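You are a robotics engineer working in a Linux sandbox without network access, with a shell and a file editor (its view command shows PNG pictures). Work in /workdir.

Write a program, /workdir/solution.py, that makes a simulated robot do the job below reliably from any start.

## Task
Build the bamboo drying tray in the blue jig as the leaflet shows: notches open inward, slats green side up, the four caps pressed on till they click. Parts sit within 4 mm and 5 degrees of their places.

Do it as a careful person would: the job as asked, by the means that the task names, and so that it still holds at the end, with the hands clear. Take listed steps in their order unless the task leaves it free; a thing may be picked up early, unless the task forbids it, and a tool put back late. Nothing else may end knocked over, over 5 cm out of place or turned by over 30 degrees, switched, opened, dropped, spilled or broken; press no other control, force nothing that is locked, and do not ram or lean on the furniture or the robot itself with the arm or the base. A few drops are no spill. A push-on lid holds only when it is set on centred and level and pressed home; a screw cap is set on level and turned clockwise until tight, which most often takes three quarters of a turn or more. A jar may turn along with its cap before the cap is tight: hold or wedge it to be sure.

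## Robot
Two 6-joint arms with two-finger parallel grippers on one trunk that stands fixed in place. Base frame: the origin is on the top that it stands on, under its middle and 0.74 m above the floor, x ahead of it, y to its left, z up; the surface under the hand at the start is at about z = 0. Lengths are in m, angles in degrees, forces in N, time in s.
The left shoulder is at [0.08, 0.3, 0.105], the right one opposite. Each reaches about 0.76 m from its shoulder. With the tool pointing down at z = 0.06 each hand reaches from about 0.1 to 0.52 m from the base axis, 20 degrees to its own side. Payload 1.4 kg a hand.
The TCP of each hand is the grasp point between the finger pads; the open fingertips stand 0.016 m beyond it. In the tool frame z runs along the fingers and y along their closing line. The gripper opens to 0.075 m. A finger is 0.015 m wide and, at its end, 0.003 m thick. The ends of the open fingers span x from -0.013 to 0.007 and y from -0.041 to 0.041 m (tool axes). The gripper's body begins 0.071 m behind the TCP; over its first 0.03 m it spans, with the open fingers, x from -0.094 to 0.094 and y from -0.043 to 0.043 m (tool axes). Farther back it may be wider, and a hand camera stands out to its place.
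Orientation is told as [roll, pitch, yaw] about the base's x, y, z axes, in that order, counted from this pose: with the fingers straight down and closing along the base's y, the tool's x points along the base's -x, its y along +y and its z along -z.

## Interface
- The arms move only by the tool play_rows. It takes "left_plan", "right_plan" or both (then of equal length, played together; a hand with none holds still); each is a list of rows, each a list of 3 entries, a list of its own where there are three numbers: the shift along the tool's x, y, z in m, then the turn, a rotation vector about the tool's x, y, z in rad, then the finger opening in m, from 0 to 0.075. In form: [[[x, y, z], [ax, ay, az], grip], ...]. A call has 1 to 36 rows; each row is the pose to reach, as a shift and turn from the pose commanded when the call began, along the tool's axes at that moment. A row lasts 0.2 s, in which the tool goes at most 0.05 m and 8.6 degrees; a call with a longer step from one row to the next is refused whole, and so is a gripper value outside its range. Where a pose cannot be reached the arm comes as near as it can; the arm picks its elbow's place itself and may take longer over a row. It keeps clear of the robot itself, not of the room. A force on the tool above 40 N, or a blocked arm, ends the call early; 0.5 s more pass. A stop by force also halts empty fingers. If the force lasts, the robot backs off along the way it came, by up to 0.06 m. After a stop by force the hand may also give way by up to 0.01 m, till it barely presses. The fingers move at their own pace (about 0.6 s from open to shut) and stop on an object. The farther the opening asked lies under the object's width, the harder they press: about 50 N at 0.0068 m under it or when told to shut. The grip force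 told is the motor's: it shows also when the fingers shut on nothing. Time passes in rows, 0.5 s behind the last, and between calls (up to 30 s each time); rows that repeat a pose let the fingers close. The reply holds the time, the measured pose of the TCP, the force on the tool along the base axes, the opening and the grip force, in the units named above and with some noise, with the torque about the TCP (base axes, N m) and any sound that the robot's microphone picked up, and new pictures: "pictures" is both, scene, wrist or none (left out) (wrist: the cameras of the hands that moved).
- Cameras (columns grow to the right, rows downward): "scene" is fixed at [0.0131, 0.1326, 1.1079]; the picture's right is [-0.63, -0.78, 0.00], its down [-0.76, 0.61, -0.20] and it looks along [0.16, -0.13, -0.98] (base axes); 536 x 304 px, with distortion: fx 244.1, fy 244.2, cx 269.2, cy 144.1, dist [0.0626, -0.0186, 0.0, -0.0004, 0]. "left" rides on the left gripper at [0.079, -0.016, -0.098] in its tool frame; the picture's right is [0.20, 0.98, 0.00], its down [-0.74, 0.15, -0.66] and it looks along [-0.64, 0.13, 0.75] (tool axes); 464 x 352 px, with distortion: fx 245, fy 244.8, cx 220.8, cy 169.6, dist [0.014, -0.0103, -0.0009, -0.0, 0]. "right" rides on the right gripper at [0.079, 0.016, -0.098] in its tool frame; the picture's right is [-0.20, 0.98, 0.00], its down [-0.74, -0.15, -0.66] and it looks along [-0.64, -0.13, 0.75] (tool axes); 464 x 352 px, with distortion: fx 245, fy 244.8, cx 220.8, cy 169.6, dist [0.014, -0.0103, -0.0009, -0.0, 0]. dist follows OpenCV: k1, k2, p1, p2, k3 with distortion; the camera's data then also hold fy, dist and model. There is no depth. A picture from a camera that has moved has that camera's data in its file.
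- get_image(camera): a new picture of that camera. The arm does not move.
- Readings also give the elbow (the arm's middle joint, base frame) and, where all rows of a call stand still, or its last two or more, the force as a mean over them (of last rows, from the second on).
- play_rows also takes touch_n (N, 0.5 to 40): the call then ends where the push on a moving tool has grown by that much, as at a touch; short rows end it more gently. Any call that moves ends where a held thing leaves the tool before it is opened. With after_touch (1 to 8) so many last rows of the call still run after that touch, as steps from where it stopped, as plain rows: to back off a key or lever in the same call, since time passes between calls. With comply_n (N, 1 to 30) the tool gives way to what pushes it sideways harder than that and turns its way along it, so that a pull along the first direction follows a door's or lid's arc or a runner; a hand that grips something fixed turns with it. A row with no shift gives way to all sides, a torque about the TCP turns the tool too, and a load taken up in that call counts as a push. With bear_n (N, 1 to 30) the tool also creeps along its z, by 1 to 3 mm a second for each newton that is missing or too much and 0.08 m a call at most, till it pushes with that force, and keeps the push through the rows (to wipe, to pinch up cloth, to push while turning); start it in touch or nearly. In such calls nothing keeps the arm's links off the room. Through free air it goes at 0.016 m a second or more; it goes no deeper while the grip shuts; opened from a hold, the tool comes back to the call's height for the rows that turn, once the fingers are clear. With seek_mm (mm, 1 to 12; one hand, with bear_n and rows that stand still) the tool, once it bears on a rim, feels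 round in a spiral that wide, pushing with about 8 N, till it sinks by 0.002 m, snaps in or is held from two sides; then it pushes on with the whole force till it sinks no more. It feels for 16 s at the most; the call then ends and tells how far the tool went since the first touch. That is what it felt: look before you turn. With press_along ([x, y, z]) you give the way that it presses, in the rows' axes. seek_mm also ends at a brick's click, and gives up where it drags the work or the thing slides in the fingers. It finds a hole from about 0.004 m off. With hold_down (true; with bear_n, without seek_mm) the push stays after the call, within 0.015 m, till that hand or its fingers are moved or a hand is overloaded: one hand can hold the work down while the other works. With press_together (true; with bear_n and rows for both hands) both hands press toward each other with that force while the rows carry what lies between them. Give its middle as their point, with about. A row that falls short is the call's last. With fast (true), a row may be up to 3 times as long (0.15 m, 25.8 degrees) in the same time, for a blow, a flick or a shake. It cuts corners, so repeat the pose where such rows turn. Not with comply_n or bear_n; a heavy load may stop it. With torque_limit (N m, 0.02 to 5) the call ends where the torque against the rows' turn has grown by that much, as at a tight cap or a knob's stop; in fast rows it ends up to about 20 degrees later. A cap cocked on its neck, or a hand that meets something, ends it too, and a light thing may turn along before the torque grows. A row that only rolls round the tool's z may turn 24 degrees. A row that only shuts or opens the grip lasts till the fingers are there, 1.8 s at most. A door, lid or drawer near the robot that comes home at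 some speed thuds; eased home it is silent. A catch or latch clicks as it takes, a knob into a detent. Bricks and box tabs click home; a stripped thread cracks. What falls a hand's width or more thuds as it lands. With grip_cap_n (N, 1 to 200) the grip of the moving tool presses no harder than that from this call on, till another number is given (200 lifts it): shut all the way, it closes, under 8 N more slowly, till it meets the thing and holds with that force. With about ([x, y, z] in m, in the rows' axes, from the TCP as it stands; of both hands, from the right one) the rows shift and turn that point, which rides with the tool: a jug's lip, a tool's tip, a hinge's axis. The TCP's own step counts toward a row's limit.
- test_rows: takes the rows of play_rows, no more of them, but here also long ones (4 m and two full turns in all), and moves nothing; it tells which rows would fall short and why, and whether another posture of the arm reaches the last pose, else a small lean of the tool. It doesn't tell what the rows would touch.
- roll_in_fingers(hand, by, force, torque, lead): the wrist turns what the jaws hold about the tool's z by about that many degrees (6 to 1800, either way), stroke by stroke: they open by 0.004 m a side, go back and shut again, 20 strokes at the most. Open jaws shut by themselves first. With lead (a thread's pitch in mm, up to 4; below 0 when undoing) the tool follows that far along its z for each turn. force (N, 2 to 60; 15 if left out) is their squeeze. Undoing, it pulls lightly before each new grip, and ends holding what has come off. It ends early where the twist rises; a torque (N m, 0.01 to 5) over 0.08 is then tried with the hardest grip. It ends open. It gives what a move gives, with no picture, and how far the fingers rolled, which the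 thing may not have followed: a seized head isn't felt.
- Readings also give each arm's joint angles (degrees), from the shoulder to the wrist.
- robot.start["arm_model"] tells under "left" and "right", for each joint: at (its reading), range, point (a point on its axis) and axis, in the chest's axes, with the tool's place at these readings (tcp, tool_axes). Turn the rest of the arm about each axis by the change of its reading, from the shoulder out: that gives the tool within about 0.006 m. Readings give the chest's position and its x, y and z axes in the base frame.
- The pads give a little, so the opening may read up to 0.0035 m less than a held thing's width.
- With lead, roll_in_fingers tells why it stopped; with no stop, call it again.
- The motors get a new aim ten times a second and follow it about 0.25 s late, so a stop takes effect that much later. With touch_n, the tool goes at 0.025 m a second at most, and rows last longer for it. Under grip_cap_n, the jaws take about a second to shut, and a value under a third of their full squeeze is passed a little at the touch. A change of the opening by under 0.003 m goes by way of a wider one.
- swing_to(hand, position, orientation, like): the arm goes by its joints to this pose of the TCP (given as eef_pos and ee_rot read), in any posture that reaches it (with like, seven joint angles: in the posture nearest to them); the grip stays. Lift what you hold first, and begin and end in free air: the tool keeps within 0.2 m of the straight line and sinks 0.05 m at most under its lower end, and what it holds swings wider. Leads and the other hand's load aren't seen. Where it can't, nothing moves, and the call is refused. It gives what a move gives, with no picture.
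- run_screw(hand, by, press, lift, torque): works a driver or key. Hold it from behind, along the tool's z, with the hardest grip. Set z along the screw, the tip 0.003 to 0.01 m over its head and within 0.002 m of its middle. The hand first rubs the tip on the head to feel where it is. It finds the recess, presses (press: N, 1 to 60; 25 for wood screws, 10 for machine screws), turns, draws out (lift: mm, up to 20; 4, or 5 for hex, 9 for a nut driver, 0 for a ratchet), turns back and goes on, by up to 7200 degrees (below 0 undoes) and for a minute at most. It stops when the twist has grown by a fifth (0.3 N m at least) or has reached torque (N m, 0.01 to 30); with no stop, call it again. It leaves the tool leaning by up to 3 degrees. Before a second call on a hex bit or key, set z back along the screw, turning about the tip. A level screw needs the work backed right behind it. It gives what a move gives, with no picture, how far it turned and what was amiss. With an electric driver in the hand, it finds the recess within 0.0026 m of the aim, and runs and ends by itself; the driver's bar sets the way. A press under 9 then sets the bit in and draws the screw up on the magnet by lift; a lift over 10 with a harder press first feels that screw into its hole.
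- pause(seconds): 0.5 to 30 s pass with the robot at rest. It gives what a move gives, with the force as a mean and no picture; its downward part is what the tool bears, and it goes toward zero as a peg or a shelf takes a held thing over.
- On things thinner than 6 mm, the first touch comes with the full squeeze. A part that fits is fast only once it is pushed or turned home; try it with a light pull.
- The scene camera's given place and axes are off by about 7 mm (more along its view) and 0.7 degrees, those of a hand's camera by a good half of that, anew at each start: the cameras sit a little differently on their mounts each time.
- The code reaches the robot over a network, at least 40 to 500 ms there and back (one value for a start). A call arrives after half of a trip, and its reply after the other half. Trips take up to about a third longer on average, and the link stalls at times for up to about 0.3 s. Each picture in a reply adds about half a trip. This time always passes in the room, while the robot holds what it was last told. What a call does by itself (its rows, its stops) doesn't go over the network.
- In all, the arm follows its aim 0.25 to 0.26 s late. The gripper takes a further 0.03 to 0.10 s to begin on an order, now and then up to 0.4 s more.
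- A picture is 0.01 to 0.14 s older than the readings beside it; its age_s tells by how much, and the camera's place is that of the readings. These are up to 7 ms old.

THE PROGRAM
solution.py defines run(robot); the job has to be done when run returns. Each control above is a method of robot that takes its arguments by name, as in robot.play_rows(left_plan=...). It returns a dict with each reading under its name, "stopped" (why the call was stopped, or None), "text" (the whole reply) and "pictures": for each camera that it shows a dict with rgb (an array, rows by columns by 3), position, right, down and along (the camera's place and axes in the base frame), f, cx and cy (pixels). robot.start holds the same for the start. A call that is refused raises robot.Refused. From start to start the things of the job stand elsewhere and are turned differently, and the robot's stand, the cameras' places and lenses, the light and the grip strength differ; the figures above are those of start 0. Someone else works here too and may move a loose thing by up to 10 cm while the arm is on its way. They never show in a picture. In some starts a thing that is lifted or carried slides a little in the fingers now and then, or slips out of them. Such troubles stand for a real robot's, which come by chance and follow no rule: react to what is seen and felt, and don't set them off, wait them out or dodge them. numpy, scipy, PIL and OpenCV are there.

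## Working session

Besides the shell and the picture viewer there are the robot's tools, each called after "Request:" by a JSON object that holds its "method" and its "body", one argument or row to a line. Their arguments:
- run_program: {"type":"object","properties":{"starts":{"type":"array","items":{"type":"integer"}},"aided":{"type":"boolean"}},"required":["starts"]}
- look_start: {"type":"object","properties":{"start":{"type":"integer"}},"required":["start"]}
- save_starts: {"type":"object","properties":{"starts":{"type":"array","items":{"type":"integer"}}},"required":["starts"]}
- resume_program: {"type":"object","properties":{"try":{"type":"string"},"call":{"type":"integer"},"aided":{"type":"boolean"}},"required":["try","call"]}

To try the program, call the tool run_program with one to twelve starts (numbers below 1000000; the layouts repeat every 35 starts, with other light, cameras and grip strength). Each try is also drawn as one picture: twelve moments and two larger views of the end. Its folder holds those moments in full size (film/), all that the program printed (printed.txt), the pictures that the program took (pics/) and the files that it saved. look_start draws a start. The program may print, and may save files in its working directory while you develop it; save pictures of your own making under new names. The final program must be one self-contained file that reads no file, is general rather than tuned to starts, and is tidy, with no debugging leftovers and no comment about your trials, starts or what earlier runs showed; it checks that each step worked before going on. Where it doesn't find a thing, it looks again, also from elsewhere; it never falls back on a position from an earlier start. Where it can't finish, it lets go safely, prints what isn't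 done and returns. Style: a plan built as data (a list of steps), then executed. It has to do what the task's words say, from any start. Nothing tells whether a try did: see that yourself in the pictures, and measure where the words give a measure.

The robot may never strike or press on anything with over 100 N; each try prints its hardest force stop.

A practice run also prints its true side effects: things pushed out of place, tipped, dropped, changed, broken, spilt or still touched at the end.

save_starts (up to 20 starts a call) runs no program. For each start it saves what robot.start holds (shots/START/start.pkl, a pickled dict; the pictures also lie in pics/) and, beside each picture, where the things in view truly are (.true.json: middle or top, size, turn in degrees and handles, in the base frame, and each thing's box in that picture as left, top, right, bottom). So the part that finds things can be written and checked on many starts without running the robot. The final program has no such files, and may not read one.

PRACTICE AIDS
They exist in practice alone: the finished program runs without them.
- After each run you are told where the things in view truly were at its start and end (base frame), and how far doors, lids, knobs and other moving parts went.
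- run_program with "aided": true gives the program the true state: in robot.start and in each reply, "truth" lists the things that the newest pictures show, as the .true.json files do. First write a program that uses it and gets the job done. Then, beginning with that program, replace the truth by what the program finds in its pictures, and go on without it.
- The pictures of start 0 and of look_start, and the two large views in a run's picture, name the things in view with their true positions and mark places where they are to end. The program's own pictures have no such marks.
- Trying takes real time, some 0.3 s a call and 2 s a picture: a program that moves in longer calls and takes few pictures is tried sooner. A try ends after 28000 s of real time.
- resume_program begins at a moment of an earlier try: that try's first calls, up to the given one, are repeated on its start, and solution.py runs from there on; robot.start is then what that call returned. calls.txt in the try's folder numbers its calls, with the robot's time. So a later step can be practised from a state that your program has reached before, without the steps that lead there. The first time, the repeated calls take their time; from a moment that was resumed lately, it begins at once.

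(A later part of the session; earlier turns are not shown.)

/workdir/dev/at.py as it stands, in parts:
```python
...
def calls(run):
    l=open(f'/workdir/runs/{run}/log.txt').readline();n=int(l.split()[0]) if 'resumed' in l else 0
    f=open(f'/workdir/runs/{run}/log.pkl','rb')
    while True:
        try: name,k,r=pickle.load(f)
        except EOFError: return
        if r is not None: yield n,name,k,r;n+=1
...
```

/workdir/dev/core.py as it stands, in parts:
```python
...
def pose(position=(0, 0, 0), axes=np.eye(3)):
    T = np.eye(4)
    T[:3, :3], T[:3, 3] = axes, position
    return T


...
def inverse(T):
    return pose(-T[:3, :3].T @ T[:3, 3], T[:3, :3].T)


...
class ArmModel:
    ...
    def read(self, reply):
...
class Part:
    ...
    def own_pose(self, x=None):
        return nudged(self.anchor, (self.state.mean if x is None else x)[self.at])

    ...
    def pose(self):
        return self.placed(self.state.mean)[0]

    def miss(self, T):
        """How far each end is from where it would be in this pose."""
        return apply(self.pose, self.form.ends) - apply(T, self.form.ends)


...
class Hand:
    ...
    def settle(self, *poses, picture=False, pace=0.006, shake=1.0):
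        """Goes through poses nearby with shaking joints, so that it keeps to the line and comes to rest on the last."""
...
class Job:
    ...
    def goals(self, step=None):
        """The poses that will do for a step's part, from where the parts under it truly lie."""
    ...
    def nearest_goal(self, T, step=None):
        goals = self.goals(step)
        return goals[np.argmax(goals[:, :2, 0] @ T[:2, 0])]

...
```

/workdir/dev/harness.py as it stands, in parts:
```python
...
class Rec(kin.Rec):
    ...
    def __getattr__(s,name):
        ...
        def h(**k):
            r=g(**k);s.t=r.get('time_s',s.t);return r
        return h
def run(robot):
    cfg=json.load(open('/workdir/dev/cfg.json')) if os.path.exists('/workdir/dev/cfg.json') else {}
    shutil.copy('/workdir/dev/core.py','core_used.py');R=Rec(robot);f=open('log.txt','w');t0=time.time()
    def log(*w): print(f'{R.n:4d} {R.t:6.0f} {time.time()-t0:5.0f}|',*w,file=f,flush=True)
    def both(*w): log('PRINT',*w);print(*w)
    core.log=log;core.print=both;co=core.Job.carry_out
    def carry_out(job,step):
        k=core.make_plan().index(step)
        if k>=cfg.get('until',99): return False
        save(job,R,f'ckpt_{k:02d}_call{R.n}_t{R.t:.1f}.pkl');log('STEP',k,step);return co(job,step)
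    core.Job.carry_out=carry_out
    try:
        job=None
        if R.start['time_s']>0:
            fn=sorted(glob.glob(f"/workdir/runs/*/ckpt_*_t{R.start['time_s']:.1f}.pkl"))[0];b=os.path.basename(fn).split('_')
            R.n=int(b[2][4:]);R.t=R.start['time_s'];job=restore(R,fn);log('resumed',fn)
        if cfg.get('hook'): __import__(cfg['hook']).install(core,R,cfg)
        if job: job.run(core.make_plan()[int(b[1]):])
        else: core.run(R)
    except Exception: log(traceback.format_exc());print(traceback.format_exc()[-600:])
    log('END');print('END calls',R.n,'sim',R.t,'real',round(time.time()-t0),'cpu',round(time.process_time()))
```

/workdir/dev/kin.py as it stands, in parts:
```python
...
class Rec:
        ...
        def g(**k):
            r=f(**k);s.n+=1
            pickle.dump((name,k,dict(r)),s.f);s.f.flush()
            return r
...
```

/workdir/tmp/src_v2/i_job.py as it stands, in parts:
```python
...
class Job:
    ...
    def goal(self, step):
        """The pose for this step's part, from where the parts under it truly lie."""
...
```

```bash
cd /workdir/dev && cat > h2.py <<'E'
import sys,pickle,numpy as np
from at import calls
s=sys.argv[1];a,b=int(sys.argv[2]),int(sys.argv[3])
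for n,name,k,r in calls(s):
    if n>b: break
    if n>=a and r.get('truth'):
        sd='left' if 'left_plan' in k or k.get('hand')=='left' else 'right'
        t=r['truth']
        if n==a: print(type(t), t[0] if isinstance(t,list) else t)
        print(n,name,k.get('bear_n'),r.get('heard'),r.get(sd+'_eef_pos'),[{x:v for x,v in o.items() if x not in('name','box')} for o in t if 'cap' in str(o.get('name'))])
E
python3 h2.py 013_start3 304 321 | cut -c1-600; python3 h2.py 013_start10 384 396 | cut -c1-600
```

```text
<class 'list'> {'name': 'pinned foot batten', 'centre': [0.333, -0.173, 0.04], 'size': [0.024, 0.18, 0.055], 'yaw': -90.0, 'tilt': 0, 'foot_top_z': [0.012, 0.067]}
304 play_rows None None [0.4594, -0.4575, 0.0408] [{'centre': [0.596, -0.368, 0.01], 'size': [0.018, 0.018, 0.019], 'yaw': -42.0, 'tilt': 0, 'foot_top_z': [0.0, 0.019]}]
305 play_rows None None [0.4581, -0.4585, 0.0195] [{'centre': [0.596, -0.368, 0.01], 'size': [0.018, 0.018, 0.019], 'yaw': -42.0, 'tilt': 0, 'foot_top_z': [0.0, 0.019]}]
306 play_rows None None [0.4582, -0.4581, 0.0195] [{'centre': [0.596, -0.368, 0.01], 'size': [0.018, 0.018, 0.019], 'yaw': -42.0, 'tilt': 0, 'foot_top_z': [0.0, 0.019]}]
307 play_rows None None [0.4573, -0.4575, 0.037] [{'centre': [0.596, -0.368, 0.01], 'size': [0.018, 0.018, 0.019], 'yaw': -42.0, 'tilt': 0, 'foot_top_z': [0.0, 0.019]}]
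308 play_rows None None [0.4036, -0.1754, 0.0987] [{'centre': [0.596, -0.368, 0.01], 'size': [0.018, 0.018, 0.019], 'yaw': -42.0, 'tilt': 0, 'foot_top_z': [0.0, 0.019]}]
309 play_rows None None [0.4038, -0.1745, 0.0877] [{'centre': [0.596, -0.368, 0.01], 'size': [0.018, 0.018, 0.019], 'yaw': -42.0, 'tilt': 0, 'foot_top_z': [0.0, 0.019]}]
310 play_rows None None [0.404, -0.1747, 0.0888] [{'centre': [0.596, -0.368, 0.01], 'size': [0.018, 0.018, 0.019], 'yaw': -42.0, 'tilt': 0, 'foot_top_z': [0.0, 0.019]}]
311 play_rows None None [0.4039, -0.1752, 0.077] [{'centre': [0.596, -0.368, 0.01], 'size': [0.018, 0.018, 0.019], 'yaw': -42.0, 'tilt': 0, 'foot_top_z': [0.0, 0.019]}]
312 play_rows 7 None [0.4039, -0.1756, 0.0719] [{'centre': [0.596, -0.368, 0.01], 'size': [0.018, 0.018, 0.019], 'yaw': -42.0, 'tilt': 0, 'foot_top_z': [0.0, 0.019]}]
313 swing_to None None [0.404, -0.1755, 0.0727] [{'centre': [0.596, -0.368, 0.01], 'size': [0.018, 0.018, 0.019], 'yaw': -42.0, 'tilt': 0, 'foot_top_z': [0.0, 0.019]}]
314 play_rows 12 None [0.404, -0.1758, 0.0701] [{'centre': [0.596, -0.368, 0.01], 'size': [0.018, 0.018, 0.019], 'yaw': -42.0, 'tilt': 0, 'foot_top_z': [0.0, 0.019]}]
315 swing_to None None [0.4039, -0.1758, 0.0711] [{'centre': [0.596, -0.368, 0.01], 'size': [0.018, 0.018, 0.019], 'yaw': -42.0, 'tilt': 0, 'foot_top_z': [0.0, 0.019]}]
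316 play_rows 18 None [0.4035, -0.1762, 0.0694] [{'centre': [0.596, -0.368, 0.01], 'size': [0.018, 0.018, 0.019], 'yaw': -42.0, 'tilt': 0, 'foot_top_z': [0.0, 0.019]}]
317 swing_to None None [0.4031, -0.1759, 0.0708] [{'centre': [0.596, -0.368, 0.01], 'size': [0.018, 0.018, 0.019], 'yaw': -42.0, 'tilt': 0, 'foot_top_z': [0.0, 0.019]}]
318 play_rows None None [0.4032, -0.1761, 0.0708] [{'centre': [0.596, -0.368, 0.01], 'size': [0.018, 0.018, 0.019], 'yaw': -42.0, 'tilt': 0, 'foot_top_z': [0.0, 0.019]}]
319 play_rows None None [0.4011, -0.1771, 0.0907] [{'centre': [0.596, -0.368, 0.01], 'size': [0.018, 0.018, 0.019], 'yaw': -42.0, 'tilt': 0, 'foot_top_z': [0.0, 0.019]}]
320 play_rows None None [0.4019, -0.1767, 0.0953] [{'centre': [0.596, -0.368, 0.01], 'size': [0.018, 0.018, 0.019], 'yaw': -42.0, 'tilt': 0, 'foot_top_z': [0.0, 0.019]}]
321 play_rows None None [0.3003, -0.2682, 0.1115] [{'centre': [0.596, -0.368, 0.01], 'size': [0.018, 0.018, 0.019], 'yaw': -42.0, 'tilt': 0, 'foot_top_z': [0.0, 0.019]}]
<class 'list'> {'name': 'pinned foot batten', 'centre': [0.333, -0.074, 0.04], 'size': [0.024, 0.18, 0.055], 'yaw': -90.0, 'tilt': 0, 'foot_top_z': [0.012, 0.067]}
384 play_rows None None [0.3566, -0.5061, 0.0274] [{'centre': [0.652, -0.482, 0.01], 'size': [0.018, 0.018, 0.019], 'yaw': 87.0, 'tilt': 0, 'foot_top_z': [0.0, 0.019]}]
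385 play_rows None None [0.3571, -0.5062, 0.0257] [{'centre': [0.652, -0.482, 0.01], 'size': [0.018, 0.018, 0.019], 'yaw': 87.0, 'tilt': 0, 'foot_top_z': [0.0, 0.019]}]
386 play_rows None None [0.3567, -0.5066, 0.0257] [{'centre': [0.652, -0.482, 0.01], 'size': [0.018, 0.018, 0.019], 'yaw': 87.0, 'tilt': 0, 'foot_top_z': [0.0, 0.019]}]
387 play_rows None None [0.3544, -0.5047, 0.0444] [{'centre': [0.652, -0.482, 0.01], 'size': [0.018, 0.018, 0.019], 'yaw': 87.0, 'tilt': 0, 'foot_top_z': [0.0, 0.019]}]
388 play_rows None None [0.4023, -0.0607, 0.1132] [{'centre': [0.652, -0.482, 0.01], 'size': [0.018, 0.018, 0.019], 'yaw': 87.0, 'tilt': 0, 'foot_top_z': [0.0, 0.019]}]
389 play_rows None None [0.4032, -0.0623, 0.0974] [{'centre': [0.652, -0.482, 0.01], 'size': [0.018, 0.018, 0.019], 'yaw': 87.0, 'tilt': 0, 'foot_top_z': [0.0, 0.019]}]
390 play_rows None None [0.4019, -0.0617, 0.0953] [{'centre': [0.652, -0.482, 0.01], 'size': [0.018, 0.018, 0.019], 'yaw': 87.0, 'tilt': 0, 'foot_top_z': [0.0, 0.019]}]
391 play_rows None None [0.4029, -0.0619, 0.0846] [{'centre': [0.652, -0.482, 0.01], 'size': [0.018, 0.018, 0.019], 'yaw': 87.0, 'tilt': 0, 'foot_top_z': [0.0, 0.019]}]
392 play_rows 7 snap [0.4036, -0.062, 0.0816] [{'centre': [0.652, -0.482, 0.01], 'size': [0.018, 0.018, 0.019], 'yaw': 87.0, 'tilt': 0, 'foot_top_z': [0.0, 0.019]}]
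393 swing_to None None [0.4033, -0.0623, 0.0828] [{'centre': [0.652, -0.482, 0.01], 'size': [0.018, 0.018, 0.019], 'yaw': 87.0, 'tilt': 0, 'foot_top_z': [0.0, 0.019]}]
394 play_rows None None [0.4032, -0.0622, 0.0827] [{'centre': [0.652, -0.482, 0.01], 'size': [0.018, 0.018, 0.019], 'yaw': 87.0, 'tilt': 0, 'foot_top_z': [0.0, 0.019]}]
395 play_rows None None [0.4031, -0.0625, 0.1045] [{'centre': [0.652, -0.482, 0.01], 'size': [0.018, 0.018, 0.019], 'yaw': 87.0, 'tilt': 0, 'foot_top_z': [0.0, 0.019]}]
396 play_rows None None [0.5983, -0.4799, 0.0604] [{'centre': [0.652, -0.482, 0.01], 'size': [0.018, 0.018, 0.019], 'yaw': 87.0, 'tilt': 0, 'foot_top_z': [0.0, 0.019]}]
```

```bash
cd /workdir/dev && cat > h3.py <<'E'
import sys,pickle,numpy as np
from at import calls
for s in sys.argv[1:]:
  print('==',s);last=None;k_=0
  for n,name,k,r in calls(s):
    t=r.get('truth') or []
    sd='left' if 'left_plan' in k or k.get('hand')=='left' else 'right'
    c=[(o['centre'],o['tilt'],o['foot_top_z']) for o in t if 'cap' in str(o.get('name'))]
    if c and c!=last and any(0.05<x[0][2]<0.085 for x in c) and k_<14:
        k_+=1;print(n,name,k.get('bear_n'),r.get('heard'),r.get(sd+'_eef_pos'),r.get(sd+'_ee_rot'),c)
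    last=c or last
E
python3 h3.py 013_start{1,3,5,10,13,20,25} | cut -c1-200
```

```text
== 013_start1
516 play_rows None None [0.2595, -0.1363, 0.0899] [0.3, -21.0, -2.3] [([0.258, -0.137, 0.079], 0, [0.069, 0.088])]
517 play_rows None None [0.2602, -0.1369, 0.0898] [-0.1, -21.0, -2.4] [([0.259, -0.138, 0.079], 1, [0.069, 0.088])]
518 play_rows None None [0.261, -0.1363, 0.0788] [0.1, -21.3, -2.4] [([0.26, -0.137, 0.068], 0, [0.058, 0.077])]
519 play_rows 7 snap [0.261, -0.1357, 0.0758] [0.7, -21.8, -2.6] [([0.26, -0.137, 0.065], 1, [0.056, 0.075])]
521 play_rows None None [0.2614, -0.1366, 0.0763] [0.7, -21.9, -2.7] [([0.261, -0.137, 0.065], 0, [0.056, 0.075])]
== 013_start3
370 play_rows None None [0.3999, -0.4365, 0.0897] [-4.2, -27.5, 8.2] [([0.403, -0.437, 0.08], 0, [0.071, 0.09])]
371 play_rows None None [0.4004, -0.4366, 0.0775] [-4.1, -28.1, 8.0] [([0.404, -0.437, 0.068], 1, [0.058, 0.078])]
372 play_rows 7 None [0.401, -0.4374, 0.0711] [-4.6, -28.7, 8.2] [([0.405, -0.437, 0.062], 2, [0.053, 0.072])]
373 swing_to None None [0.4012, -0.4366, 0.072] [-4.6, -28.8, 8.3] [([0.405, -0.437, 0.063], 2, [0.053, 0.072])]
374 play_rows 12 None [0.4008, -0.4379, 0.0705] [-4.9, -29.9, 8.3] [([0.405, -0.438, 0.062], 3, [0.052, 0.072])]
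375 swing_to None None [0.4006, -0.4373, 0.0715] [-4.9, -30.0, 8.4] [([0.405, -0.437, 0.063], 3, [0.052, 0.073])]
376 play_rows 18 None [0.4003, -0.4382, 0.0695] [-5.4, -32.0, 8.5] [([0.405, -0.438, 0.062], 5, [0.052, 0.073])]
377 swing_to None None [0.3999, -0.4376, 0.0714] [-5.3, -32.2, 8.4] [([0.404, -0.438, 0.063], 5, [0.052, 0.073])]
378 play_rows None None [0.4, -0.4377, 0.0714] [-5.3, -32.2, 8.4] [([0.404, -0.437, 0.063], 0, [0.053, 0.072])]
388 play_rows None None [0.399, -0.4367, 0.0872] [-6.9, -30.5, 9.3] [([0.405, -0.438, 0.063], 4, [0.052, 0.073])]
389 play_rows 12 None [0.4191, -0.4467, 0.0679] [-11.2, -35.9, 11.7] [([0.403, -0.437, 0.063], 7, [0.052, 0.073])]
390 swing_to None None [0.4205, -0.4475, 0.0691] [-11.6, -36.2, 12.0] [([0.403, -0.437, 0.063], 6, [0.052, 0.073])]
391 play_rows 20 None [0.4549, -0.4617, 0.0402] [-18.2, -44.9, 17.1] [([0.404, -0.438, 0.062], 4, [0.052, 0.073])]
392 swing_to None None [0.4561, -0.4618, 0.0419] [-18.4, -45.3, 17.4] [([0.403, -0.438, 0.063], 2, [0.053, 0.073])]
== 013_start5
324 play_rows None None [0.3528, 0.069, 0.0905] [-2.2, -21.5, 41.6] [([0.353, 0.077, 0.078], 1, [0.068, 0.087])]
325 play_rows None None [0.3534, 0.0688, 0.0914] [-2.3, -21.5, 41.5] [([0.354, 0.077, 0.079], 0, [0.069, 0.088])]
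326 play_rows None None [0.3544, 0.0688, 0.0816] [-2.8, -21.7, 41.8] [([0.355, 0.077, 0.069], 0, [0.059, 0.078])]
327 play_rows 7 None [0.3547, 0.0691, 0.0743] [-3.5, -21.8, 42.0] [([0.355, 0.077, 0.062], 1, [0.053, 0.072])]
328 swing_to None None [0.3543, 0.0691, 0.0755] [-3.6, -21.9, 41.9] [([0.355, 0.077, 0.063], 1, [0.053, 0.072])]
329 play_rows 12 None [0.3547, 0.0697, 0.074] [-4.8, -22.1, 42.2] [([0.355, 0.077, 0.062], 2, [0.052, 0.072])]
331 play_rows 18 None [0.3545, 0.0697, 0.073] [-6.6, -22.4, 42.3] [([0.355, 0.077, 0.062], 4, [0.051, 0.072])]
332 swing_to None None [0.3542, 0.0699, 0.0756] [-6.7, -22.4, 42.3] [([0.355, 0.077, 0.062], 4, [0.052, 0.073])]
333 play_rows None None [0.3546, 0.0696, 0.0756] [-6.8, -22.4, 42.3] [([0.355, 0.077, 0.063], 5, [0.052, 0.073])]
349 play_rows 12 None [0.3433, 0.0722, 0.0923] [-10.5, -37.8, 7.3] [([0.356, 0.076, 0.062], 4, [0.052, 0.072])]
350 swing_to None None [0.3432, 0.0727, 0.0938] [-10.5, -37.9, 7.3] [([0.355, 0.076, 0.062], 5, [0.052, 0.073])]
351 play_rows 20 None [0.3431, 0.0714, 0.0907] [-12.7, -39.6, 8.5] [([0.356, 0.076, 0.062], 3, [0.052, 0.072])]
352 swing_to None None [0.3422, 0.0722, 0.0935] [-12.6, -39.7, 8.3] [([0.355, 0.076, 0.062], 3, [0.052, 0.072])]
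353 play_rows 30 None [0.3706, 0.0475, 0.0681] [-23.9, -46.1, 17.0] [([0.356, 0.078, 0.065], 13, [0.053, 0.077])]
== 013_start10
418 play_rows None None [0.2496, -0.0553, 0.0958] [3.1, -37.2, -18.9] [([0.259, -0.073, 0.08], 1, [0.07, 0.089])]
419 play_rows None None [0.2516, -0.0529, 0.092] [3.8, -38.1, -19.0] [([0.261, -0.07, 0.076], 2, [0.066, 0.086])]
420 play_rows None None [0.2494, -0.0556, 0.0942] [2.4, -37.5, -18.3] [([0.259, -0.074, 0.078], 0, [0.069, 0.088])]
421 play_rows None None [0.2497, -0.0544, 0.0955] [2.7, -37.8, -18.7] [([0.259, -0.072, 0.08], 1, [0.07, 0.089])]
422 play_rows None None [0.2505, -0.0549, 0.0952] [2.7, -37.8, -18.5] [([0.259, -0.073, 0.079], 1, [0.07, 0.089])]
423 play_rows None None [0.2503, -0.0549, 0.0847] [3.0, -37.9, -18.8] [([0.26, -0.073, 0.069], 1, [0.059, 0.078])]
424 play_rows 7 snap [0.251, -0.0555, 0.0808] [3.0, -38.2, -18.7] [([0.26, -0.073, 0.065], 1, [0.055, 0.075])]
425 swing_to None None [0.2509, -0.0556, 0.0812] [3.0, -38.3, -18.6] [([0.26, -0.073, 0.065], 1, [0.056, 0.075])]
426 play_rows None None [0.2511, -0.0557, 0.0813] [3.0, -38.3, -18.6] [([0.261, -0.073, 0.065], 0, [0.056, 0.075])]
== 013_start13
355 play_rows None None [0.4002, 0.1386, 0.0952] [0.3, -32.7, 61.0] [([0.404, 0.128, 0.073], 0, [0.064, 0.083])]
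356 play_rows None None [0.3997, 0.1385, 0.0881] [0.1, -33.1, 61.1] [([0.404, 0.128, 0.066], 0, [0.057, 0.076])]
357 play_rows 7 snap [0.3993, 0.1381, 0.0854] [0.0, -34.0, 61.2] [([0.404, 0.128, 0.065], 1, [0.056, 0.075])]
358 swing_to None None [0.3995, 0.1382, 0.0867] [0.0, -34.1, 61.2] [([0.404, 0.128, 0.065], 0, [0.056, 0.075])]
431 swing_to None None [0.2537, 0.1404, 0.0866] [-2.6, -33.0, 102.0] [([0.404, 0.127, 0.065], 0, [0.056, 0.075])]
432 play_rows None None [0.2539, 0.1407, 0.0867] [-2.6, -33.0, 102.0] [([0.404, 0.128, 0.065], 0, [0.056, 0.075])]
== 013_start20
327 play_rows None None [0.4045, -0.0743, 0.0969] [0.5, -20.8, -62.0] [([0.407, -0.07, 0.084], 1, [0.074, 0.093])]
328 play_rows None None [0.4017, -0.0779, 0.0883] [0.3, -21.6, -62.5] [([0.403, -0.074, 0.075], 0, [0.065, 0.084])]
329 play_rows None None [0.4027, -0.0777, 0.093] [0.2, -22.1, -62.6] [([0.404, -0.074, 0.08], 0, [0.071, 0.09])]
330 play_rows None None [0.4027, -0.0769, 0.0777] [0.3, -21.7, -62.3] [([0.404, -0.073, 0.065], 0, [0.055, 0.074])]
331 play_rows 7 None [0.4028, -0.0775, 0.0743] [0.8, -23.2, -62.4] [([0.405, -0.073, 0.062], 2, [0.052, 0.072])]
332 swing_to None None [0.403, -0.0771, 0.0753] [0.9, -23.3, -62.4] [([0.405, -0.073, 0.063], 2, [0.053, 0.072])]
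333 play_rows 12 None [0.4031, -0.0779, 0.073] [1.5, -25.4, -62.7] [([0.405, -0.073, 0.062], 4, [0.052, 0.072])]
334 swing_to None None [0.4029, -0.0773, 0.0753] [1.5, -25.5, -62.7] [([0.405, -0.073, 0.062], 4, [0.052, 0.073])]
335 play_rows 18 None [0.4028, -0.0777, 0.0723] [2.2, -28.0, -63.0] [([0.405, -0.074, 0.062], 7, [0.051, 0.073])]
336 swing_to None None [0.4021, -0.0772, 0.0752] [2.2, -28.2, -62.9] [([0.405, -0.073, 0.062], 7, [0.051, 0.073])]
337 play_rows None None [0.4029, -0.0774, 0.0763] [2.2, -28.4, -62.9] [([0.405, -0.074, 0.064], 0, [0.055, 0.074])]
338 play_rows None None [0.4023, -0.0768, 0.1027] [2.4, -28.4, -62.9] [([0.406, -0.074, 0.066], 10, [0.055, 0.078])]
351 play_rows None None [0.4019, -0.0747, 0.0982] [-7.3, -20.8, 0.4] [([0.405, -0.074, 0.066], 9, [0.055, 0.077])]
352 play_rows 12 None [0.4013, -0.0743, 0.0917] [-9.0, -22.3, 0.9] [([0.405, -0.074, 0.062], 5, [0.052, 0.072])]
== 013_start25
466 play_rows None None [0.4024, 0.0268, 0.0909] [0.1, -19.5, 0.6] [([0.404, 0.028, 0.078], 0, [0.068, 0.087])]
467 play_rows None None [0.4021, 0.0269, 0.0929] [-0.1, -19.9, 0.9] [([0.404, 0.028, 0.08], 0, [0.071, 0.09])]
468 play_rows None None [0.4027, 0.027, 0.0916] [-0.2, -20.0, 0.7] [([0.405, 0.028, 0.078], 0, [0.069, 0.088])]
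469 play_rows None None [0.4029, 0.0266, 0.0786] [0.0, -19.7, 0.5] [([0.404, 0.028, 0.066], 0, [0.056, 0.075])]
470 play_rows 7 None [0.4032, 0.0274, 0.0757] [0.9, -20.6, 0.2] [([0.405, 0.028, 0.064], 1, [0.054, 0.073])]
471 swing_to None None [0.4033, 0.0272, 0.0767] [0.9, -20.6, 0.2] [([0.405, 0.028, 0.064], 1, [0.054, 0.074])]
472 play_rows 12 None [0.4033, 0.0273, 0.0735] [2.3, -22.0, -0.1] [([0.405, 0.028, 0.062], 3, [0.052, 0.072])]
473 swing_to None None [0.4032, 0.0268, 0.0753] [2.3, -22.1, 0.1] [([0.405, 0.028, 0.063], 3, [0.053, 0.073])]
474 play_rows 18 None [0.4028, 0.0272, 0.0724] [4.6, -24.3, -0.6] [([0.405, 0.028, 0.062], 6, [0.052, 0.073])]
475 swing_to None None [0.4027, 0.0266, 0.075] [4.6, -24.4, -0.4] [([0.405, 0.028, 0.063], 6, [0.052, 0.074])]
476 play_rows None None [0.4041, 0.028, 0.0756] [5.2, -24.6, -0.8] [([0.405, 0.028, 0.063], 5, [0.052, 0.073])]
491 play_rows 12 None [0.3883, 0.0193, 0.0916] [-10.3, -38.3, 2.9] [([0.406, 0.027, 0.062], 3, [0.052, 0.072])]
492 swing_to None None [0.3879, 0.0192, 0.094] [-10.3, -38.4, 2.8] [([0.405, 0.027, 0.062], 4, [0.052, 0.073])]
493 play_rows 20 None [0.4138, -0.0024, 0.0683] [-19.7, -45.7, 10.2] [([0.406, 0.027, 0.066], 12, [0.054, 0.078])]
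```

```bash
cd /workdir/dev && cat > h4.py <<'E'
import sys,pickle,numpy as np
from at import calls
for s in sys.argv[1:]:
  print('==',s);rows=[]
  for n,name,k,r in calls(s):
    t=r.get('truth') or []
    c=[(o['centre'],o['yaw'],o['tilt'],o['foot_top_z']) for o in t if 'strip' in str(o.get('name'))]
    rows.append((n,name,k.get('bear_n'),r.get('heard'),c))
  idx=[i for i,x in enumerate(rows) if x[2]==7][:3]
  for i in idx:
    for j in (i-1,i,i+2):
        print(*rows[j])
    print()
E
python3 h4.py 013_start{1,3,5,10,13,20,25,31} | cut -c1-200
```

```text
== 013_start1
449 play_rows None None [([0.402, -0.004, 0.051], 91.0, 0, [0.046, 0.055]), ([0.259, -0.005, 0.051], 91.0, 0, [0.046, 0.055])]
450 play_rows 7 snap [([0.402, -0.004, 0.05], 90.0, 0, [0.046, 0.055]), ([0.259, -0.005, 0.051], 91.0, 0, [0.046, 0.055])]
452 play_rows None None [([0.402, -0.004, 0.051], 91.0, 0, [0.046, 0.055]), ([0.259, -0.005, 0.051], 91.0, 0, [0.046, 0.055])]

462 play_rows None None [([0.402, -0.004, 0.051], 91.0, 0, [0.046, 0.055]), ([0.259, -0.005, 0.051], 91.0, 0, [0.046, 0.055])]
463 play_rows 7 snap [([0.402, -0.004, 0.05], 91.0, 0, [0.046, 0.055]), ([0.259, -0.005, 0.05], 91.0, 0, [0.046, 0.055])]
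465 play_rows None None [([0.402, -0.004, 0.051], 91.0, 0, [0.046, 0.055]), ([0.259, -0.005, 0.051], 91.0, 0, [0.046, 0.055])]

491 play_rows None None [([0.402, -0.004, 0.051], 91.0, 0, [0.046, 0.055]), ([0.259, -0.005, 0.051], 91.0, 0, [0.046, 0.055])]
492 play_rows 7 snap [([0.402, -0.004, 0.051], 91.0, 0, [0.046, 0.055]), ([0.259, -0.005, 0.05], 91.0, 0, [0.046, 0.055])]
494 play_rows None None [([0.402, -0.004, 0.051], 91.0, 0, [0.046, 0.055]), ([0.259, -0.005, 0.051], 91.0, 0, [0.046, 0.055])]

== 013_start3
311 play_rows None None [([0.405, -0.304, 0.051], -90.0, 0, [0.046, 0.055]), ([0.261, -0.304, 0.051], -90.0, 0, [0.046, 0.055])]
312 play_rows 7 None [([0.405, -0.304, 0.054], -90.0, 2, [0.044, 0.064]), ([0.261, -0.304, 0.051], -90.0, 0, [0.046, 0.055])]
314 play_rows 12 None [([0.406, -0.304, 0.065], -90.0, 8, [0.041, 0.09]), ([0.261, -0.304, 0.051], -90.0, 0, [0.046, 0.055])]

371 play_rows None None [([0.42, -0.304, 0.049], -82.0, 10, [0.039, 0.059]), ([0.26, -0.304, 0.051], -90.0, 0, [0.046, 0.055])]
372 play_rows 7 None [([0.421, -0.304, 0.049], -82.0, 10, [0.039, 0.059]), ([0.26, -0.304, 0.051], -90.0, 0, [0.046, 0.055])]
374 play_rows 12 None [([0.421, -0.304, 0.049], -82.0, 10, [0.039, 0.059]), ([0.26, -0.304, 0.051], -90.0, 0, [0.046, 0.055])]

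455 play_rows None None [([0.423, -0.302, 0.048], -81.0, 10, [0.037, 0.06]), ([0.259, -0.304, 0.051], -90.0, 0, [0.046, 0.055])]
456 play_rows 7 None [([0.423, -0.302, 0.048], -81.0, 10, [0.037, 0.06]), ([0.26, -0.303, 0.065], -90.0, 8, [0.041, 0.088])]
458 play_rows 12 None [([0.423, -0.302, 0.048], -81.0, 10, [0.037, 0.06]), ([0.261, -0.303, 0.066], -90.0, 8, [0.041, 0.091])]

== 013_start5
326 play_rows None None [([0.211, -0.054, 0.051], 90.0, 0, [0.046, 0.055]), ([0.355, -0.055, 0.051], -90.0, 0, [0.046, 0.055])]
327 play_rows 7 None [([0.211, -0.054, 0.051], 90.0, 0, [0.046, 0.055]), ([0.355, -0.054, 0.064], -90.0, 7, [0.041, 0.087])]
329 play_rows 12 None [([0.211, -0.054, 0.051], 90.0, 0, [0.046, 0.055]), ([0.355, -0.054, 0.065], -90.0, 8, [0.041, 0.09])]

418 play_rows None None [([0.211, -0.055, 0.051], 90.0, 0, [0.046, 0.055]), ([0.42, -0.036, 0.031], -60.0, 14, [0.0, 0.063])]
419 play_rows 7 None [([0.211, -0.055, 0.051], 90.0, 0, [0.046, 0.055]), ([0.42, -0.036, 0.031], -60.0, 14, [0.0, 0.063])]
421 play_rows 12 None [([0.211, -0.055, 0.051], 90.0, 0, [0.046, 0.055]), ([0.42, -0.036, 0.031], -60.0, 14, [0.0, 0.063])]

472 play_rows None None [([0.209, -0.054, 0.051], 89.0, 0, [0.046, 0.055]), ([0.42, -0.035, 0.031], -60.0, 14, [0.0, 0.062])]
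473 play_rows 7 snap [([0.209, -0.054, 0.05], 89.0, 0, [0.046, 0.055]), ([0.42, -0.035, 0.031], -60.0, 14, [0.0, 0.062])]
475 play_rows None None [([0.209, -0.054, 0.051], 89.0, 0, [0.046, 0.055]), ([0.42, -0.035, 0.031], -60.0, 14, [0.0, 0.062])]

== 013_start10
391 play_rows None None [([0.404, -0.206, 0.051], 90.0, 0, [0.046, 0.055]), ([0.261, -0.206, 0.051], -90.0, 0, [0.046, 0.055])]
392 play_rows 7 snap [([0.404, -0.206, 0.05], 90.0, 0, [0.046, 0.055]), ([0.261, -0.206, 0.05], -90.0, 0, [0.046, 0.055])]
394 play_rows None None [([0.404, -0.206, 0.051], 90.0, 0, [0.046, 0.055]), ([0.261, -0.206, 0.051], -90.0, 0, [0.046, 0.055])]

405 play_rows None None [([0.404, -0.206, 0.051], 90.0, 0, [0.046, 0.055]), ([0.261, -0.206, 0.051], -90.0, 0, [0.046, 0.055])]
406 play_rows 7 snap [([0.404, -0.206, 0.05], 90.0, 0, [0.046, 0.055]), ([0.261, -0.206, 0.051], -90.0, 0, [0.046, 0.055])]
408 play_rows None None [([0.404, -0.206, 0.051], 90.0, 0, [0.046, 0.055]), ([0.261, -0.206, 0.051], -90.0, 0, [0.046, 0.055])]

423 play_rows None None [([0.404, -0.206, 0.051], 90.0, 0, [0.046, 0.055]), ([0.261, -0.206, 0.051], -90.0, 0, [0.046, 0.055])]
424 play_rows 7 snap [([0.404, -0.206, 0.051], 90.0, 0, [0.046, 0.055]), ([0.261, -0.206, 0.05], -90.0, 0, [0.046, 0.055])]
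426 play_rows None None [([0.404, -0.206, 0.051], 90.0, 0, [0.046, 0.055]), ([0.261, -0.206, 0.051], -90.0, 0, [0.046, 0.055])]

== 013_start13
356 play_rows None None [([0.26, -0.005, 0.051], 90.0, 0, [0.046, 0.055]), ([0.404, -0.004, 0.051], 90.0, 0, [0.046, 0.055])]
357 play_rows 7 snap [([0.26, -0.004, 0.051], 90.0, 0, [0.046, 0.055]), ([0.404, -0.004, 0.05], 90.0, 0, [0.046, 0.055])]
359 play_rows None None [([0.26, -0.004, 0.051], 90.0, 0, [0.046, 0.055]), ([0.404, -0.004, 0.051], 90.0, 0, [0.046, 0.055])]

370 play_rows None None [([0.26, -0.004, 0.051], 90.0, 0, [0.046, 0.055]), ([0.404, -0.004, 0.051], 90.0, 0, [0.046, 0.055])]
371 play_rows 7 None [([0.26, -0.004, 0.051], 90.0, 0, [0.046, 0.055]), ([0.404, -0.004, 0.051], 90.0, 0, [0.045, 0.056])]
373 play_rows 12 None [([0.26, -0.004, 0.051], 90.0, 0, [0.046, 0.055]), ([0.405, -0.004, 0.051], 90.0, 0, [0.045, 0.056])]

429 play_rows None None [([0.259, -0.004, 0.051], 89.0, 0, [0.046, 0.055]), ([0.402, -0.004, 0.051], 89.0, 0, [0.046, 0.055])]
430 play_rows 7 snap [([0.259, -0.004, 0.05], 89.0, 0, [0.046, 0.055]), ([0.402, -0.004, 0.051], 89.0, 0, [0.046, 0.055])]
432 play_rows None None [([0.259, -0.004, 0.051], 89.0, 0, [0.046, 0.055]), ([0.402, -0.004, 0.051], 89.0, 0, [0.046, 0.055])]

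== 013_start20
330 play_rows None None [([0.261, -0.205, 0.051], 90.0, 0, [0.046, 0.055]), ([0.405, -0.206, 0.051], 90.0, 0, [0.046, 0.055])]
331 play_rows 7 None [([0.261, -0.205, 0.051], 90.0, 0, [0.046, 0.055]), ([0.407, -0.205, 0.062], 91.0, 6, [0.042, 0.082])]
333 play_rows 12 None [([0.261, -0.205, 0.051], 90.0, 0, [0.046, 0.055]), ([0.408, -0.205, 0.065], 91.0, 8, [0.041, 0.089])]

390 play_rows None None [([0.259, -0.205, 0.051], 91.0, 0, [0.046, 0.055]), ([0.42, -0.204, 0.049], 98.0, 10, [0.039, 0.059])]
391 play_rows 7 snap [([0.26, -0.205, 0.051], 91.0, 0, [0.046, 0.055]), ([0.42, -0.204, 0.049], 98.0, 10, [0.039, 0.059])]
393 play_rows None None [([0.259, -0.205, 0.051], 91.0, 0, [0.046, 0.055]), ([0.42, -0.204, 0.049], 98.0, 10, [0.039, 0.059])]

414 play_rows None None [([0.26, -0.205, 0.051], 91.0, 0, [0.046, 0.055]), ([0.42, -0.203, 0.049], 98.0, 10, [0.039, 0.059])]
415 play_rows 7 None [([0.26, -0.204, 0.066], 90.0, 8, [0.041, 0.09]), ([0.421, -0.203, 0.049], 98.0, 10, [0.039, 0.059])]
417 play_rows 12 None [([0.26, -0.203, 0.068], 90.0, 9, [0.04, 0.095]), ([0.421, -0.203, 0.049], 98.0, 10, [0.039, 0.059])]

== 013_start25
469 play_rows None None [([0.261, -0.104, 0.051], 90.0, 0, [0.046, 0.055]), ([0.405, -0.104, 0.051], -90.0, 0, [0.046, 0.055])]
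470 play_rows 7 None [([0.261, -0.104, 0.051], 90.0, 0, [0.046, 0.055]), ([0.405, -0.104, 0.053], -90.0, 2, [0.044, 0.062])]
472 play_rows 12 None [([0.261, -0.104, 0.051], 90.0, 0, [0.046, 0.055]), ([0.406, -0.102, 0.069], -90.0, 10, [0.04, 0.098])]

530 play_rows None None [([0.261, -0.105, 0.051], 90.0, 0, [0.046, 0.055]), ([0.441, -0.1, 0.042], -74.0, 11, [0.024, 0.061])]
531 play_rows 7 None [([0.261, -0.105, 0.051], 90.0, 0, [0.046, 0.055]), ([0.441, -0.1, 0.042], -74.0, 11, [0.023, 0.061])]
533 play_rows 12 None [([0.261, -0.105, 0.051], 90.0, 0, [0.046, 0.055]), ([0.441, -0.1, 0.042], -74.0, 11, [0.022, 0.062])]

== 013_start31
380 play_rows None None [([0.261, -0.205, 0.051], 90.0, 0, [0.046, 0.055]), ([0.405, -0.204, 0.051], 90.0, 0, [0.046, 0.055])]
381 play_rows 7 snap [([0.261, -0.205, 0.051], 90.0, 0, [0.046, 0.055]), ([0.405, -0.204, 0.051], 90.0, 0, [0.046, 0.055])]
383 play_rows None None [([0.261, -0.205, 0.051], 90.0, 0, [0.046, 0.055]), ([0.405, -0.204, 0.051], 90.0, 0, [0.046, 0.055])]

394 play_rows None None [([0.261, -0.205, 0.051], 90.0, 0, [0.046, 0.055]), ([0.405, -0.204, 0.051], 90.0, 0, [0.046, 0.055])]
395 play_rows 7 snap [([0.261, -0.205, 0.051], 90.0, 0, [0.046, 0.055]), ([0.405, -0.204, 0.05], 90.0, 0, [0.046, 0.055])]
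397 play_rows None None [([0.261, -0.205, 0.051], 90.0, 0, [0.046, 0.055]), ([0.405, -0.204, 0.051], 90.0, 0, [0.046, 0.055])]

409 play_rows None None [([0.261, -0.205, 0.05], 90.0, 0, [0.046, 0.055]), ([0.405, -0.204, 0.051], 90.0, 0, [0.046, 0.055])]
410 play_rows 7 None [([0.261, -0.205, 0.05], 90.0, 0, [0.046, 0.055]), ([0.405, -0.204, 0.051], 90.0, 0, [0.046, 0.055])]
412 play_rows 12 None [([0.263, -0.202, 0.07], 91.0, 10, [0.04, 0.101]), ([0.405, -0.204, 0.051], 90.0, 0, [0.046, 0.055])]
```

```bash
cd /workdir
cat > dev/xcap.py <<'E'
"""cap press experiments"""
import numpy as np
def install(C,R,cfg):
    MM=1e-3
    def tr(hand,tag):
        r=hand.reply;t=r.get('truth') or [];s=hand.side
        cap=[(o['centre'],o['tilt'],o['foot_top_z']) for o in t if 'cap' in o['name'] and o['centre'][2]>0.04]
        st=[(o['tilt'],o['foot_top_z']) for o in t if 'strip' in o['name']]
        p=hand.load
        C.log('X',tag,'est',np.round(p.miss(hand.job.goals()[0])[0]/MM,1) if p else None,'tilt',np.round(p.pose[:2,2]/C.DEG,1) if p else None,'F',r[s+'_wrist_force'],'click',hand.clicked,cap,st)
    C.WAY_IN['cap']=[[(0,15,15)],[(0,cfg.get('to',6),cfg.get('to',6))]]
    def press(job,hand,part,forces):
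        hand.job=job;goal=job.nearest_goal(part.pose)
        def aim(z,dx=0,dy=0): return C.pose((dx*MM,dy*MM,z*MM))@goal@C.inverse(part.own_pose())
        env=dict(C=C,R=R,job=job,hand=hand,part=part,aim=aim,tr=lambda t:tr(hand,t),np=np,MM=MM,cfg=cfg)
        exec(open('/workdir/dev/xcap_body.py').read(),env)
    C.Job.press=press
E
cat > dev/xcap_body.py <<'E'
tr('start')
for dx,dy in ((0,0),(-0.6,0),(0,0.6),(0,-0.6),(0.6,0)):
    for z in np.arange(4,-4.1,-0.5):
        hand.settle(aim(z,dx,dy),shake=0.3);tr(f'{dx} {dy} z {z}')
        tilt=max(o['foot_top_z'][1] for o in hand.reply['truth'] if 'strip' in o['name'])
        if hand.clicked or tilt>0.061: break
    if hand.clicked: break
    hand.settle(aim(6),shake=0.55);tr('back')
if hand.clicked:
    for z in (2,4,6,9,12,16,20,25,30):
        hand.settle(aim(z),shake=0.3);tr(f'pull {z}');C.log(hand.reply.get('heard'))
raise Exception('end')
E
echo '{"hook":"xcap"}' > dev/cfg.json; ls runs/013_start5 | head -40; sed -n 310,330p runs/013_start5/calls.txt | cut -c1-150
```

```text
calls.txt
ckpt_00_call0_t0.0.pkl
ckpt_01_call33_t179.8.pkl
ckpt_02_call49_t276.4.pkl
ckpt_03_call64_t340.9.pkl
ckpt_04_call69_t368.8.pkl
ckpt_05_call86_t444.0.pkl
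ckpt_06_call113_t565.0.pkl
ckpt_07_call117_t584.0.pkl
ckpt_08_call140_t687.8.pkl
ckpt_09_call165_t799.7.pkl
ckpt_10_call180_t869.8.pkl
ckpt_11_call194_t930.7.pkl
ckpt_12_call208_t992.6.pkl
ckpt_13_call222_t1055.5.pkl
ckpt_14_call236_t1116.6.pkl
ckpt_15_call249_t1174.4.pkl
ckpt_16_call263_t1234.9.pkl
ckpt_17_call267_t1255.7.pkl
ckpt_18_call283_t1336.9.pkl
ckpt_19_call311_t1460.3.pkl
ckpt_20_call316_t1488.6.pkl
ckpt_21_call377_t1774.0.pkl
ckpt_22_call464_t2222.5.pkl
ckpt_23_call476_t2271.2.pkl
core_used.py
film
film.png
log.pkl
log.txt
pics
printed.txt
solution.py
310 1454.4 s play_rows
311 1460.3 s play_rows
312 1468.0 s play_rows
313 1476.4 s play_rows
314 1477.6 s play_rows
315 1482.8 s play_rows
316 1488.6 s play_rows
317 1501.9 s play_rows
318 1506.8 s play_rows
319 1511.8 s play_rows
320 1514.4 s play_rows
321 1516.2 s play_rows
322 1518.9 s play_rows
323 1524.5 s play_rows
324 1531.8 s play_rows
325 1537.7 s play_rows
326 1541.9 s play_rows
327 1547.7 s play_rows
328 1548.7 s swing_to
329 1552.4 s play_rows
330 1553.4 s swing_to
```

Request:
{"method": "resume_program", "body": {
  "try": "013_start5",
  "call": 316,
  "aided": true
}}

```text
start 5: the program ran to its end; ended at 1475 s after 0 calls; force stops 0; side effects: none; picture: runs/014_start5/film.png
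truly, at the start (base frame, m): pinned foot batten middle [0.416, 0.006, 0.028], turned 178.0 degrees; notched rail middle [0.326, -0.251, 0.009], turned 0.0 degrees; brown cover strip middle [0.329, -0.358, 0.005], turned -1.0 degrees; pinned foot batten middle [0.51, -0.039, 0.028], turned 153.0 degrees; notched rail middle [0.337, -0.296, 0.009], turned -2.0 degrees; brown cover strip middle [0.448, -0.414, 0.005], turned 177.0 degrees; green bamboo slat middle [0.092, 0.076, 0.005], turned -16.0 degrees; green bamboo slat middle [0.208, 0.238, 0.005], turned -25.0 degrees; green bamboo slat middle [0.272, 0.213, 0.005], turned 1.0 degrees; green bamboo slat middle [0.318, 0.216, 0.005], turned 0.0 degrees; green bamboo slat middle [0.364, 0.215, 0.005], turned 4.0 degrees; green bamboo slat middle [0.401, 0.213, 0.005], turned -1.0 degrees; green bamboo slat middle [0.609, 0.297, 0.005], turned 163.0 degrees; green bamboo slat middle [0.471, 0.253, 0.005], turned -13.0 degrees; green bamboo slat middle [0.532, 0.254, 0.005], turned -3.0 degrees; bamboo pin cap middle [0.475, 0.104, 0.01], turned 8.0 degrees
truly, at the end (base frame, m): pinned foot batten middle [0.283, 0.077, 0.04], turned -90.0 degrees; notched rail middle [0.21, -0.055, 0.035], turned -90.0 degrees; brown cover strip middle [0.212, -0.055, 0.06], turned 90.0 degrees; pinned foot batten middle [0.283, -0.187, 0.04], turned 90.0 degrees; notched rail middle [0.355, -0.055, 0.035], turned 90.0 degrees; brown cover strip middle [0.355, -0.055, 0.051], turned -90.0 degrees; green bamboo slat middle [0.284, 0.026, 0.041], turned 90.0 degrees; green bamboo slat middle [0.284, -0.001, 0.041], turned 90.0 degrees; green bamboo slat middle [0.284, -0.055, 0.041], turned 90.0 degrees; green bamboo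 slat middle [0.284, -0.163, 0.041], turned -90.0 degrees; green bamboo slat middle [0.284, -0.082, 0.041], turned 90.0 degrees; green bamboo slat middle [0.284, -0.136, 0.041], turned -90.0 degrees; green bamboo slat middle [0.283, 0.053, 0.041], turned 90.0 degrees; green bamboo slat middle [0.284, -0.028, 0.041], turned -90.0 degrees; green bamboo slat middle [0.283, -0.109, 0.041], turned 90.0 degrees; bamboo pin cap middle [0.475, 0.104, 0.01], turned 8.0 degrees
Traceback (most recent call last):
  File "/workdir/dev/harness.py", line 35, in run
    fn=sorted(glob.glob(f"/workdir/runs/*/ckpt_*_t{R.start['time_s']:.1f}.pkl"))[0];b=os.path.basename(fn).split('_')
       ~~~~~~~~~~~~~~~~~~~~~~~~~~~~~~~~~~~~~~~~~~~~~~~~~~~~~~~~~~~~~~~~~~~~~~~~~^^^
IndexError: list index out of range

END calls 0 sim 0 real 0 cpu 2
```

```bash
cd /workdir && python3 - <<'E'
p='dev/harness.py';s=open(p).read()
s=s.replace('''fn=sorted(glob.glob(f"/workdir/runs/*/ckpt_*_t{R.start['time_s']:.1f}.pkl"))[0];''','''fn=glob.glob('/workdir/runs/'+cfg['ckpt'])[0];''')
s=s.replace('''            r=g(**k);s.t''','''            if time.time()-s.t0>s.limit: raise Exception('real time limit')
            r=g(**k);s.t''').replace("    t=0\n","    t=0;t0=time.time();limit=4600\n")
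s=s.replace("R=Rec(robot);","R=Rec(robot);R.limit=cfg.get('limit',4600);")
open(p,'w').write(s)
E
echo '{"hook":"xcap","ckpt":"013_start5/ckpt_20_*"}' > dev/cfg.json; grep -n "limit\|ckpt" dev/harness.py
```

```text
15:    t=0;t0=time.time();limit=4600
19:            if time.time()-s.t0>s.limit: raise Exception('real time limit')
24:    shutil.copy('/workdir/dev/core.py','core_used.py');R=Rec(robot);R.limit=cfg.get('limit',4600);f=open('log.txt','w');t0=time.time()
31:        save(job,R,f'ckpt_{k:02d}_call{R.n}_t{R.t:.1f}.pkl');log('STEP',k,step);return co(job,step)
36:            fn=glob.glob('/workdir/runs/'+cfg['ckpt'])[0];b=os.path.basename(fn).split('_')
```

Request:
{"method": "resume_program", "body": {
  "try": "013_start5",
  "call": 316,
  "aided": true
}}

```text
start 5: the program ran to its end; ended at 1596 s after 31 calls; force stops 0; side effects: dt cap0 is still touched; picture: runs/015_start5/film.png
truly, at the start (base frame, m): pinned foot batten middle [0.416, 0.006, 0.028], turned 178.0 degrees; notched rail middle [0.326, -0.251, 0.009], turned 0.0 degrees; brown cover strip middle [0.329, -0.358, 0.005], turned -1.0 degrees; pinned foot batten middle [0.51, -0.039, 0.028], turned 153.0 degrees; notched rail middle [0.337, -0.296, 0.009], turned -2.0 degrees; brown cover strip middle [0.448, -0.414, 0.005], turned 177.0 degrees; green bamboo slat middle [0.092, 0.076, 0.005], turned -16.0 degrees; green bamboo slat middle [0.208, 0.238, 0.005], turned -25.0 degrees; green bamboo slat middle [0.272, 0.213, 0.005], turned 1.0 degrees; green bamboo slat middle [0.318, 0.216, 0.005], turned 0.0 degrees; green bamboo slat middle [0.364, 0.215, 0.005], turned 4.0 degrees; green bamboo slat middle [0.401, 0.213, 0.005], turned -1.0 degrees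; green bamboo slat middle [0.609, 0.297, 0.005], turned 163.0 degrees; green bamboo slat middle [0.471, 0.253, 0.005], turned -13.0 degrees; green bamboo slat middle [0.532, 0.254, 0.005], turned -3.0 degrees; bamboo pin cap middle [0.475, 0.104, 0.01], turned 8.0 degrees
truly, at the end (base frame, m): pinned foot batten middle [0.282, 0.077, 0.04], turned -90.0 degrees; notched rail middle [0.21, -0.055, 0.035], turned -90.0 degrees; brown cover strip middle [0.212, -0.055, 0.06], turned 90.0 degrees; pinned foot batten middle [0.283, -0.187, 0.04], turned 90.0 degrees; notched rail middle [0.355, -0.055, 0.035], turned 90.0 degrees; brown cover strip middle [0.355, -0.055, 0.051], turned -90.0 degrees; green bamboo slat middle [0.284, 0.026, 0.041], turned 90.0 degrees; green bamboo slat middle [0.284, -0.001, 0.041], turned 90.0 degrees; green bamboo slat middle [0.284, -0.055, 0.041], turned 90.0 degrees; green bamboo slat middle [0.284, -0.163, 0.041], turned -90.0 degrees; green bamboo slat middle [0.284, -0.082, 0.041], turned 90.0 degrees; green bamboo slat middle [0.284, -0.136, 0.041], turned -90.0 degrees; green bamboo slat middle [0.283, 0.053, 0.041], turned 90.0 degrees; green bamboo slat middle [0.284, -0.028, 0.041], turned -90.0 degrees; green bamboo slat middle [0.283, -0.109, 0.041], turned 90.0 degrees; bamboo pin cap middle [0.354, 0.077, 0.069], turned 9.0 degrees
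While trying to fit the cap at x = +0.072, y = +0.132 of the jig: the cap does not sit in the fingers as it was taken
    ~~^^^^^^^^^^
  File "/workdir/dev/core.py", line 1980, in carry_out
    if getattr(self, step.action)(step):
       ~~~~~~~~~~~~~~~~~~~~~~~~~~^^^^^^
  File "/workdir/dev/core.py", line 1951, in fit
    self.make(move)
    ~~~~~~~~~^^^^^^
  File "/workdir/dev/core.py", line 1914, in make
    return self.press(hand, part, (7, 12, 18))
           ~~~~~~~~~~^^^^^^^^^^^^^^^^^^^^^^^^^
  File "/workdir/dev/xcap.py", line 16, in press
    exec(open('/workdir/dev/xcap_body.py').read(),env)
    ~~~~^^^^^^^^^^^^^^^^^^^^^^^^^^^^^^^^^^^^^^^^^^^^^^
  File "<string>", line 12, in <module>
Exception: end

END calls 347 sim 1595.9 real 182 cpu 17
```

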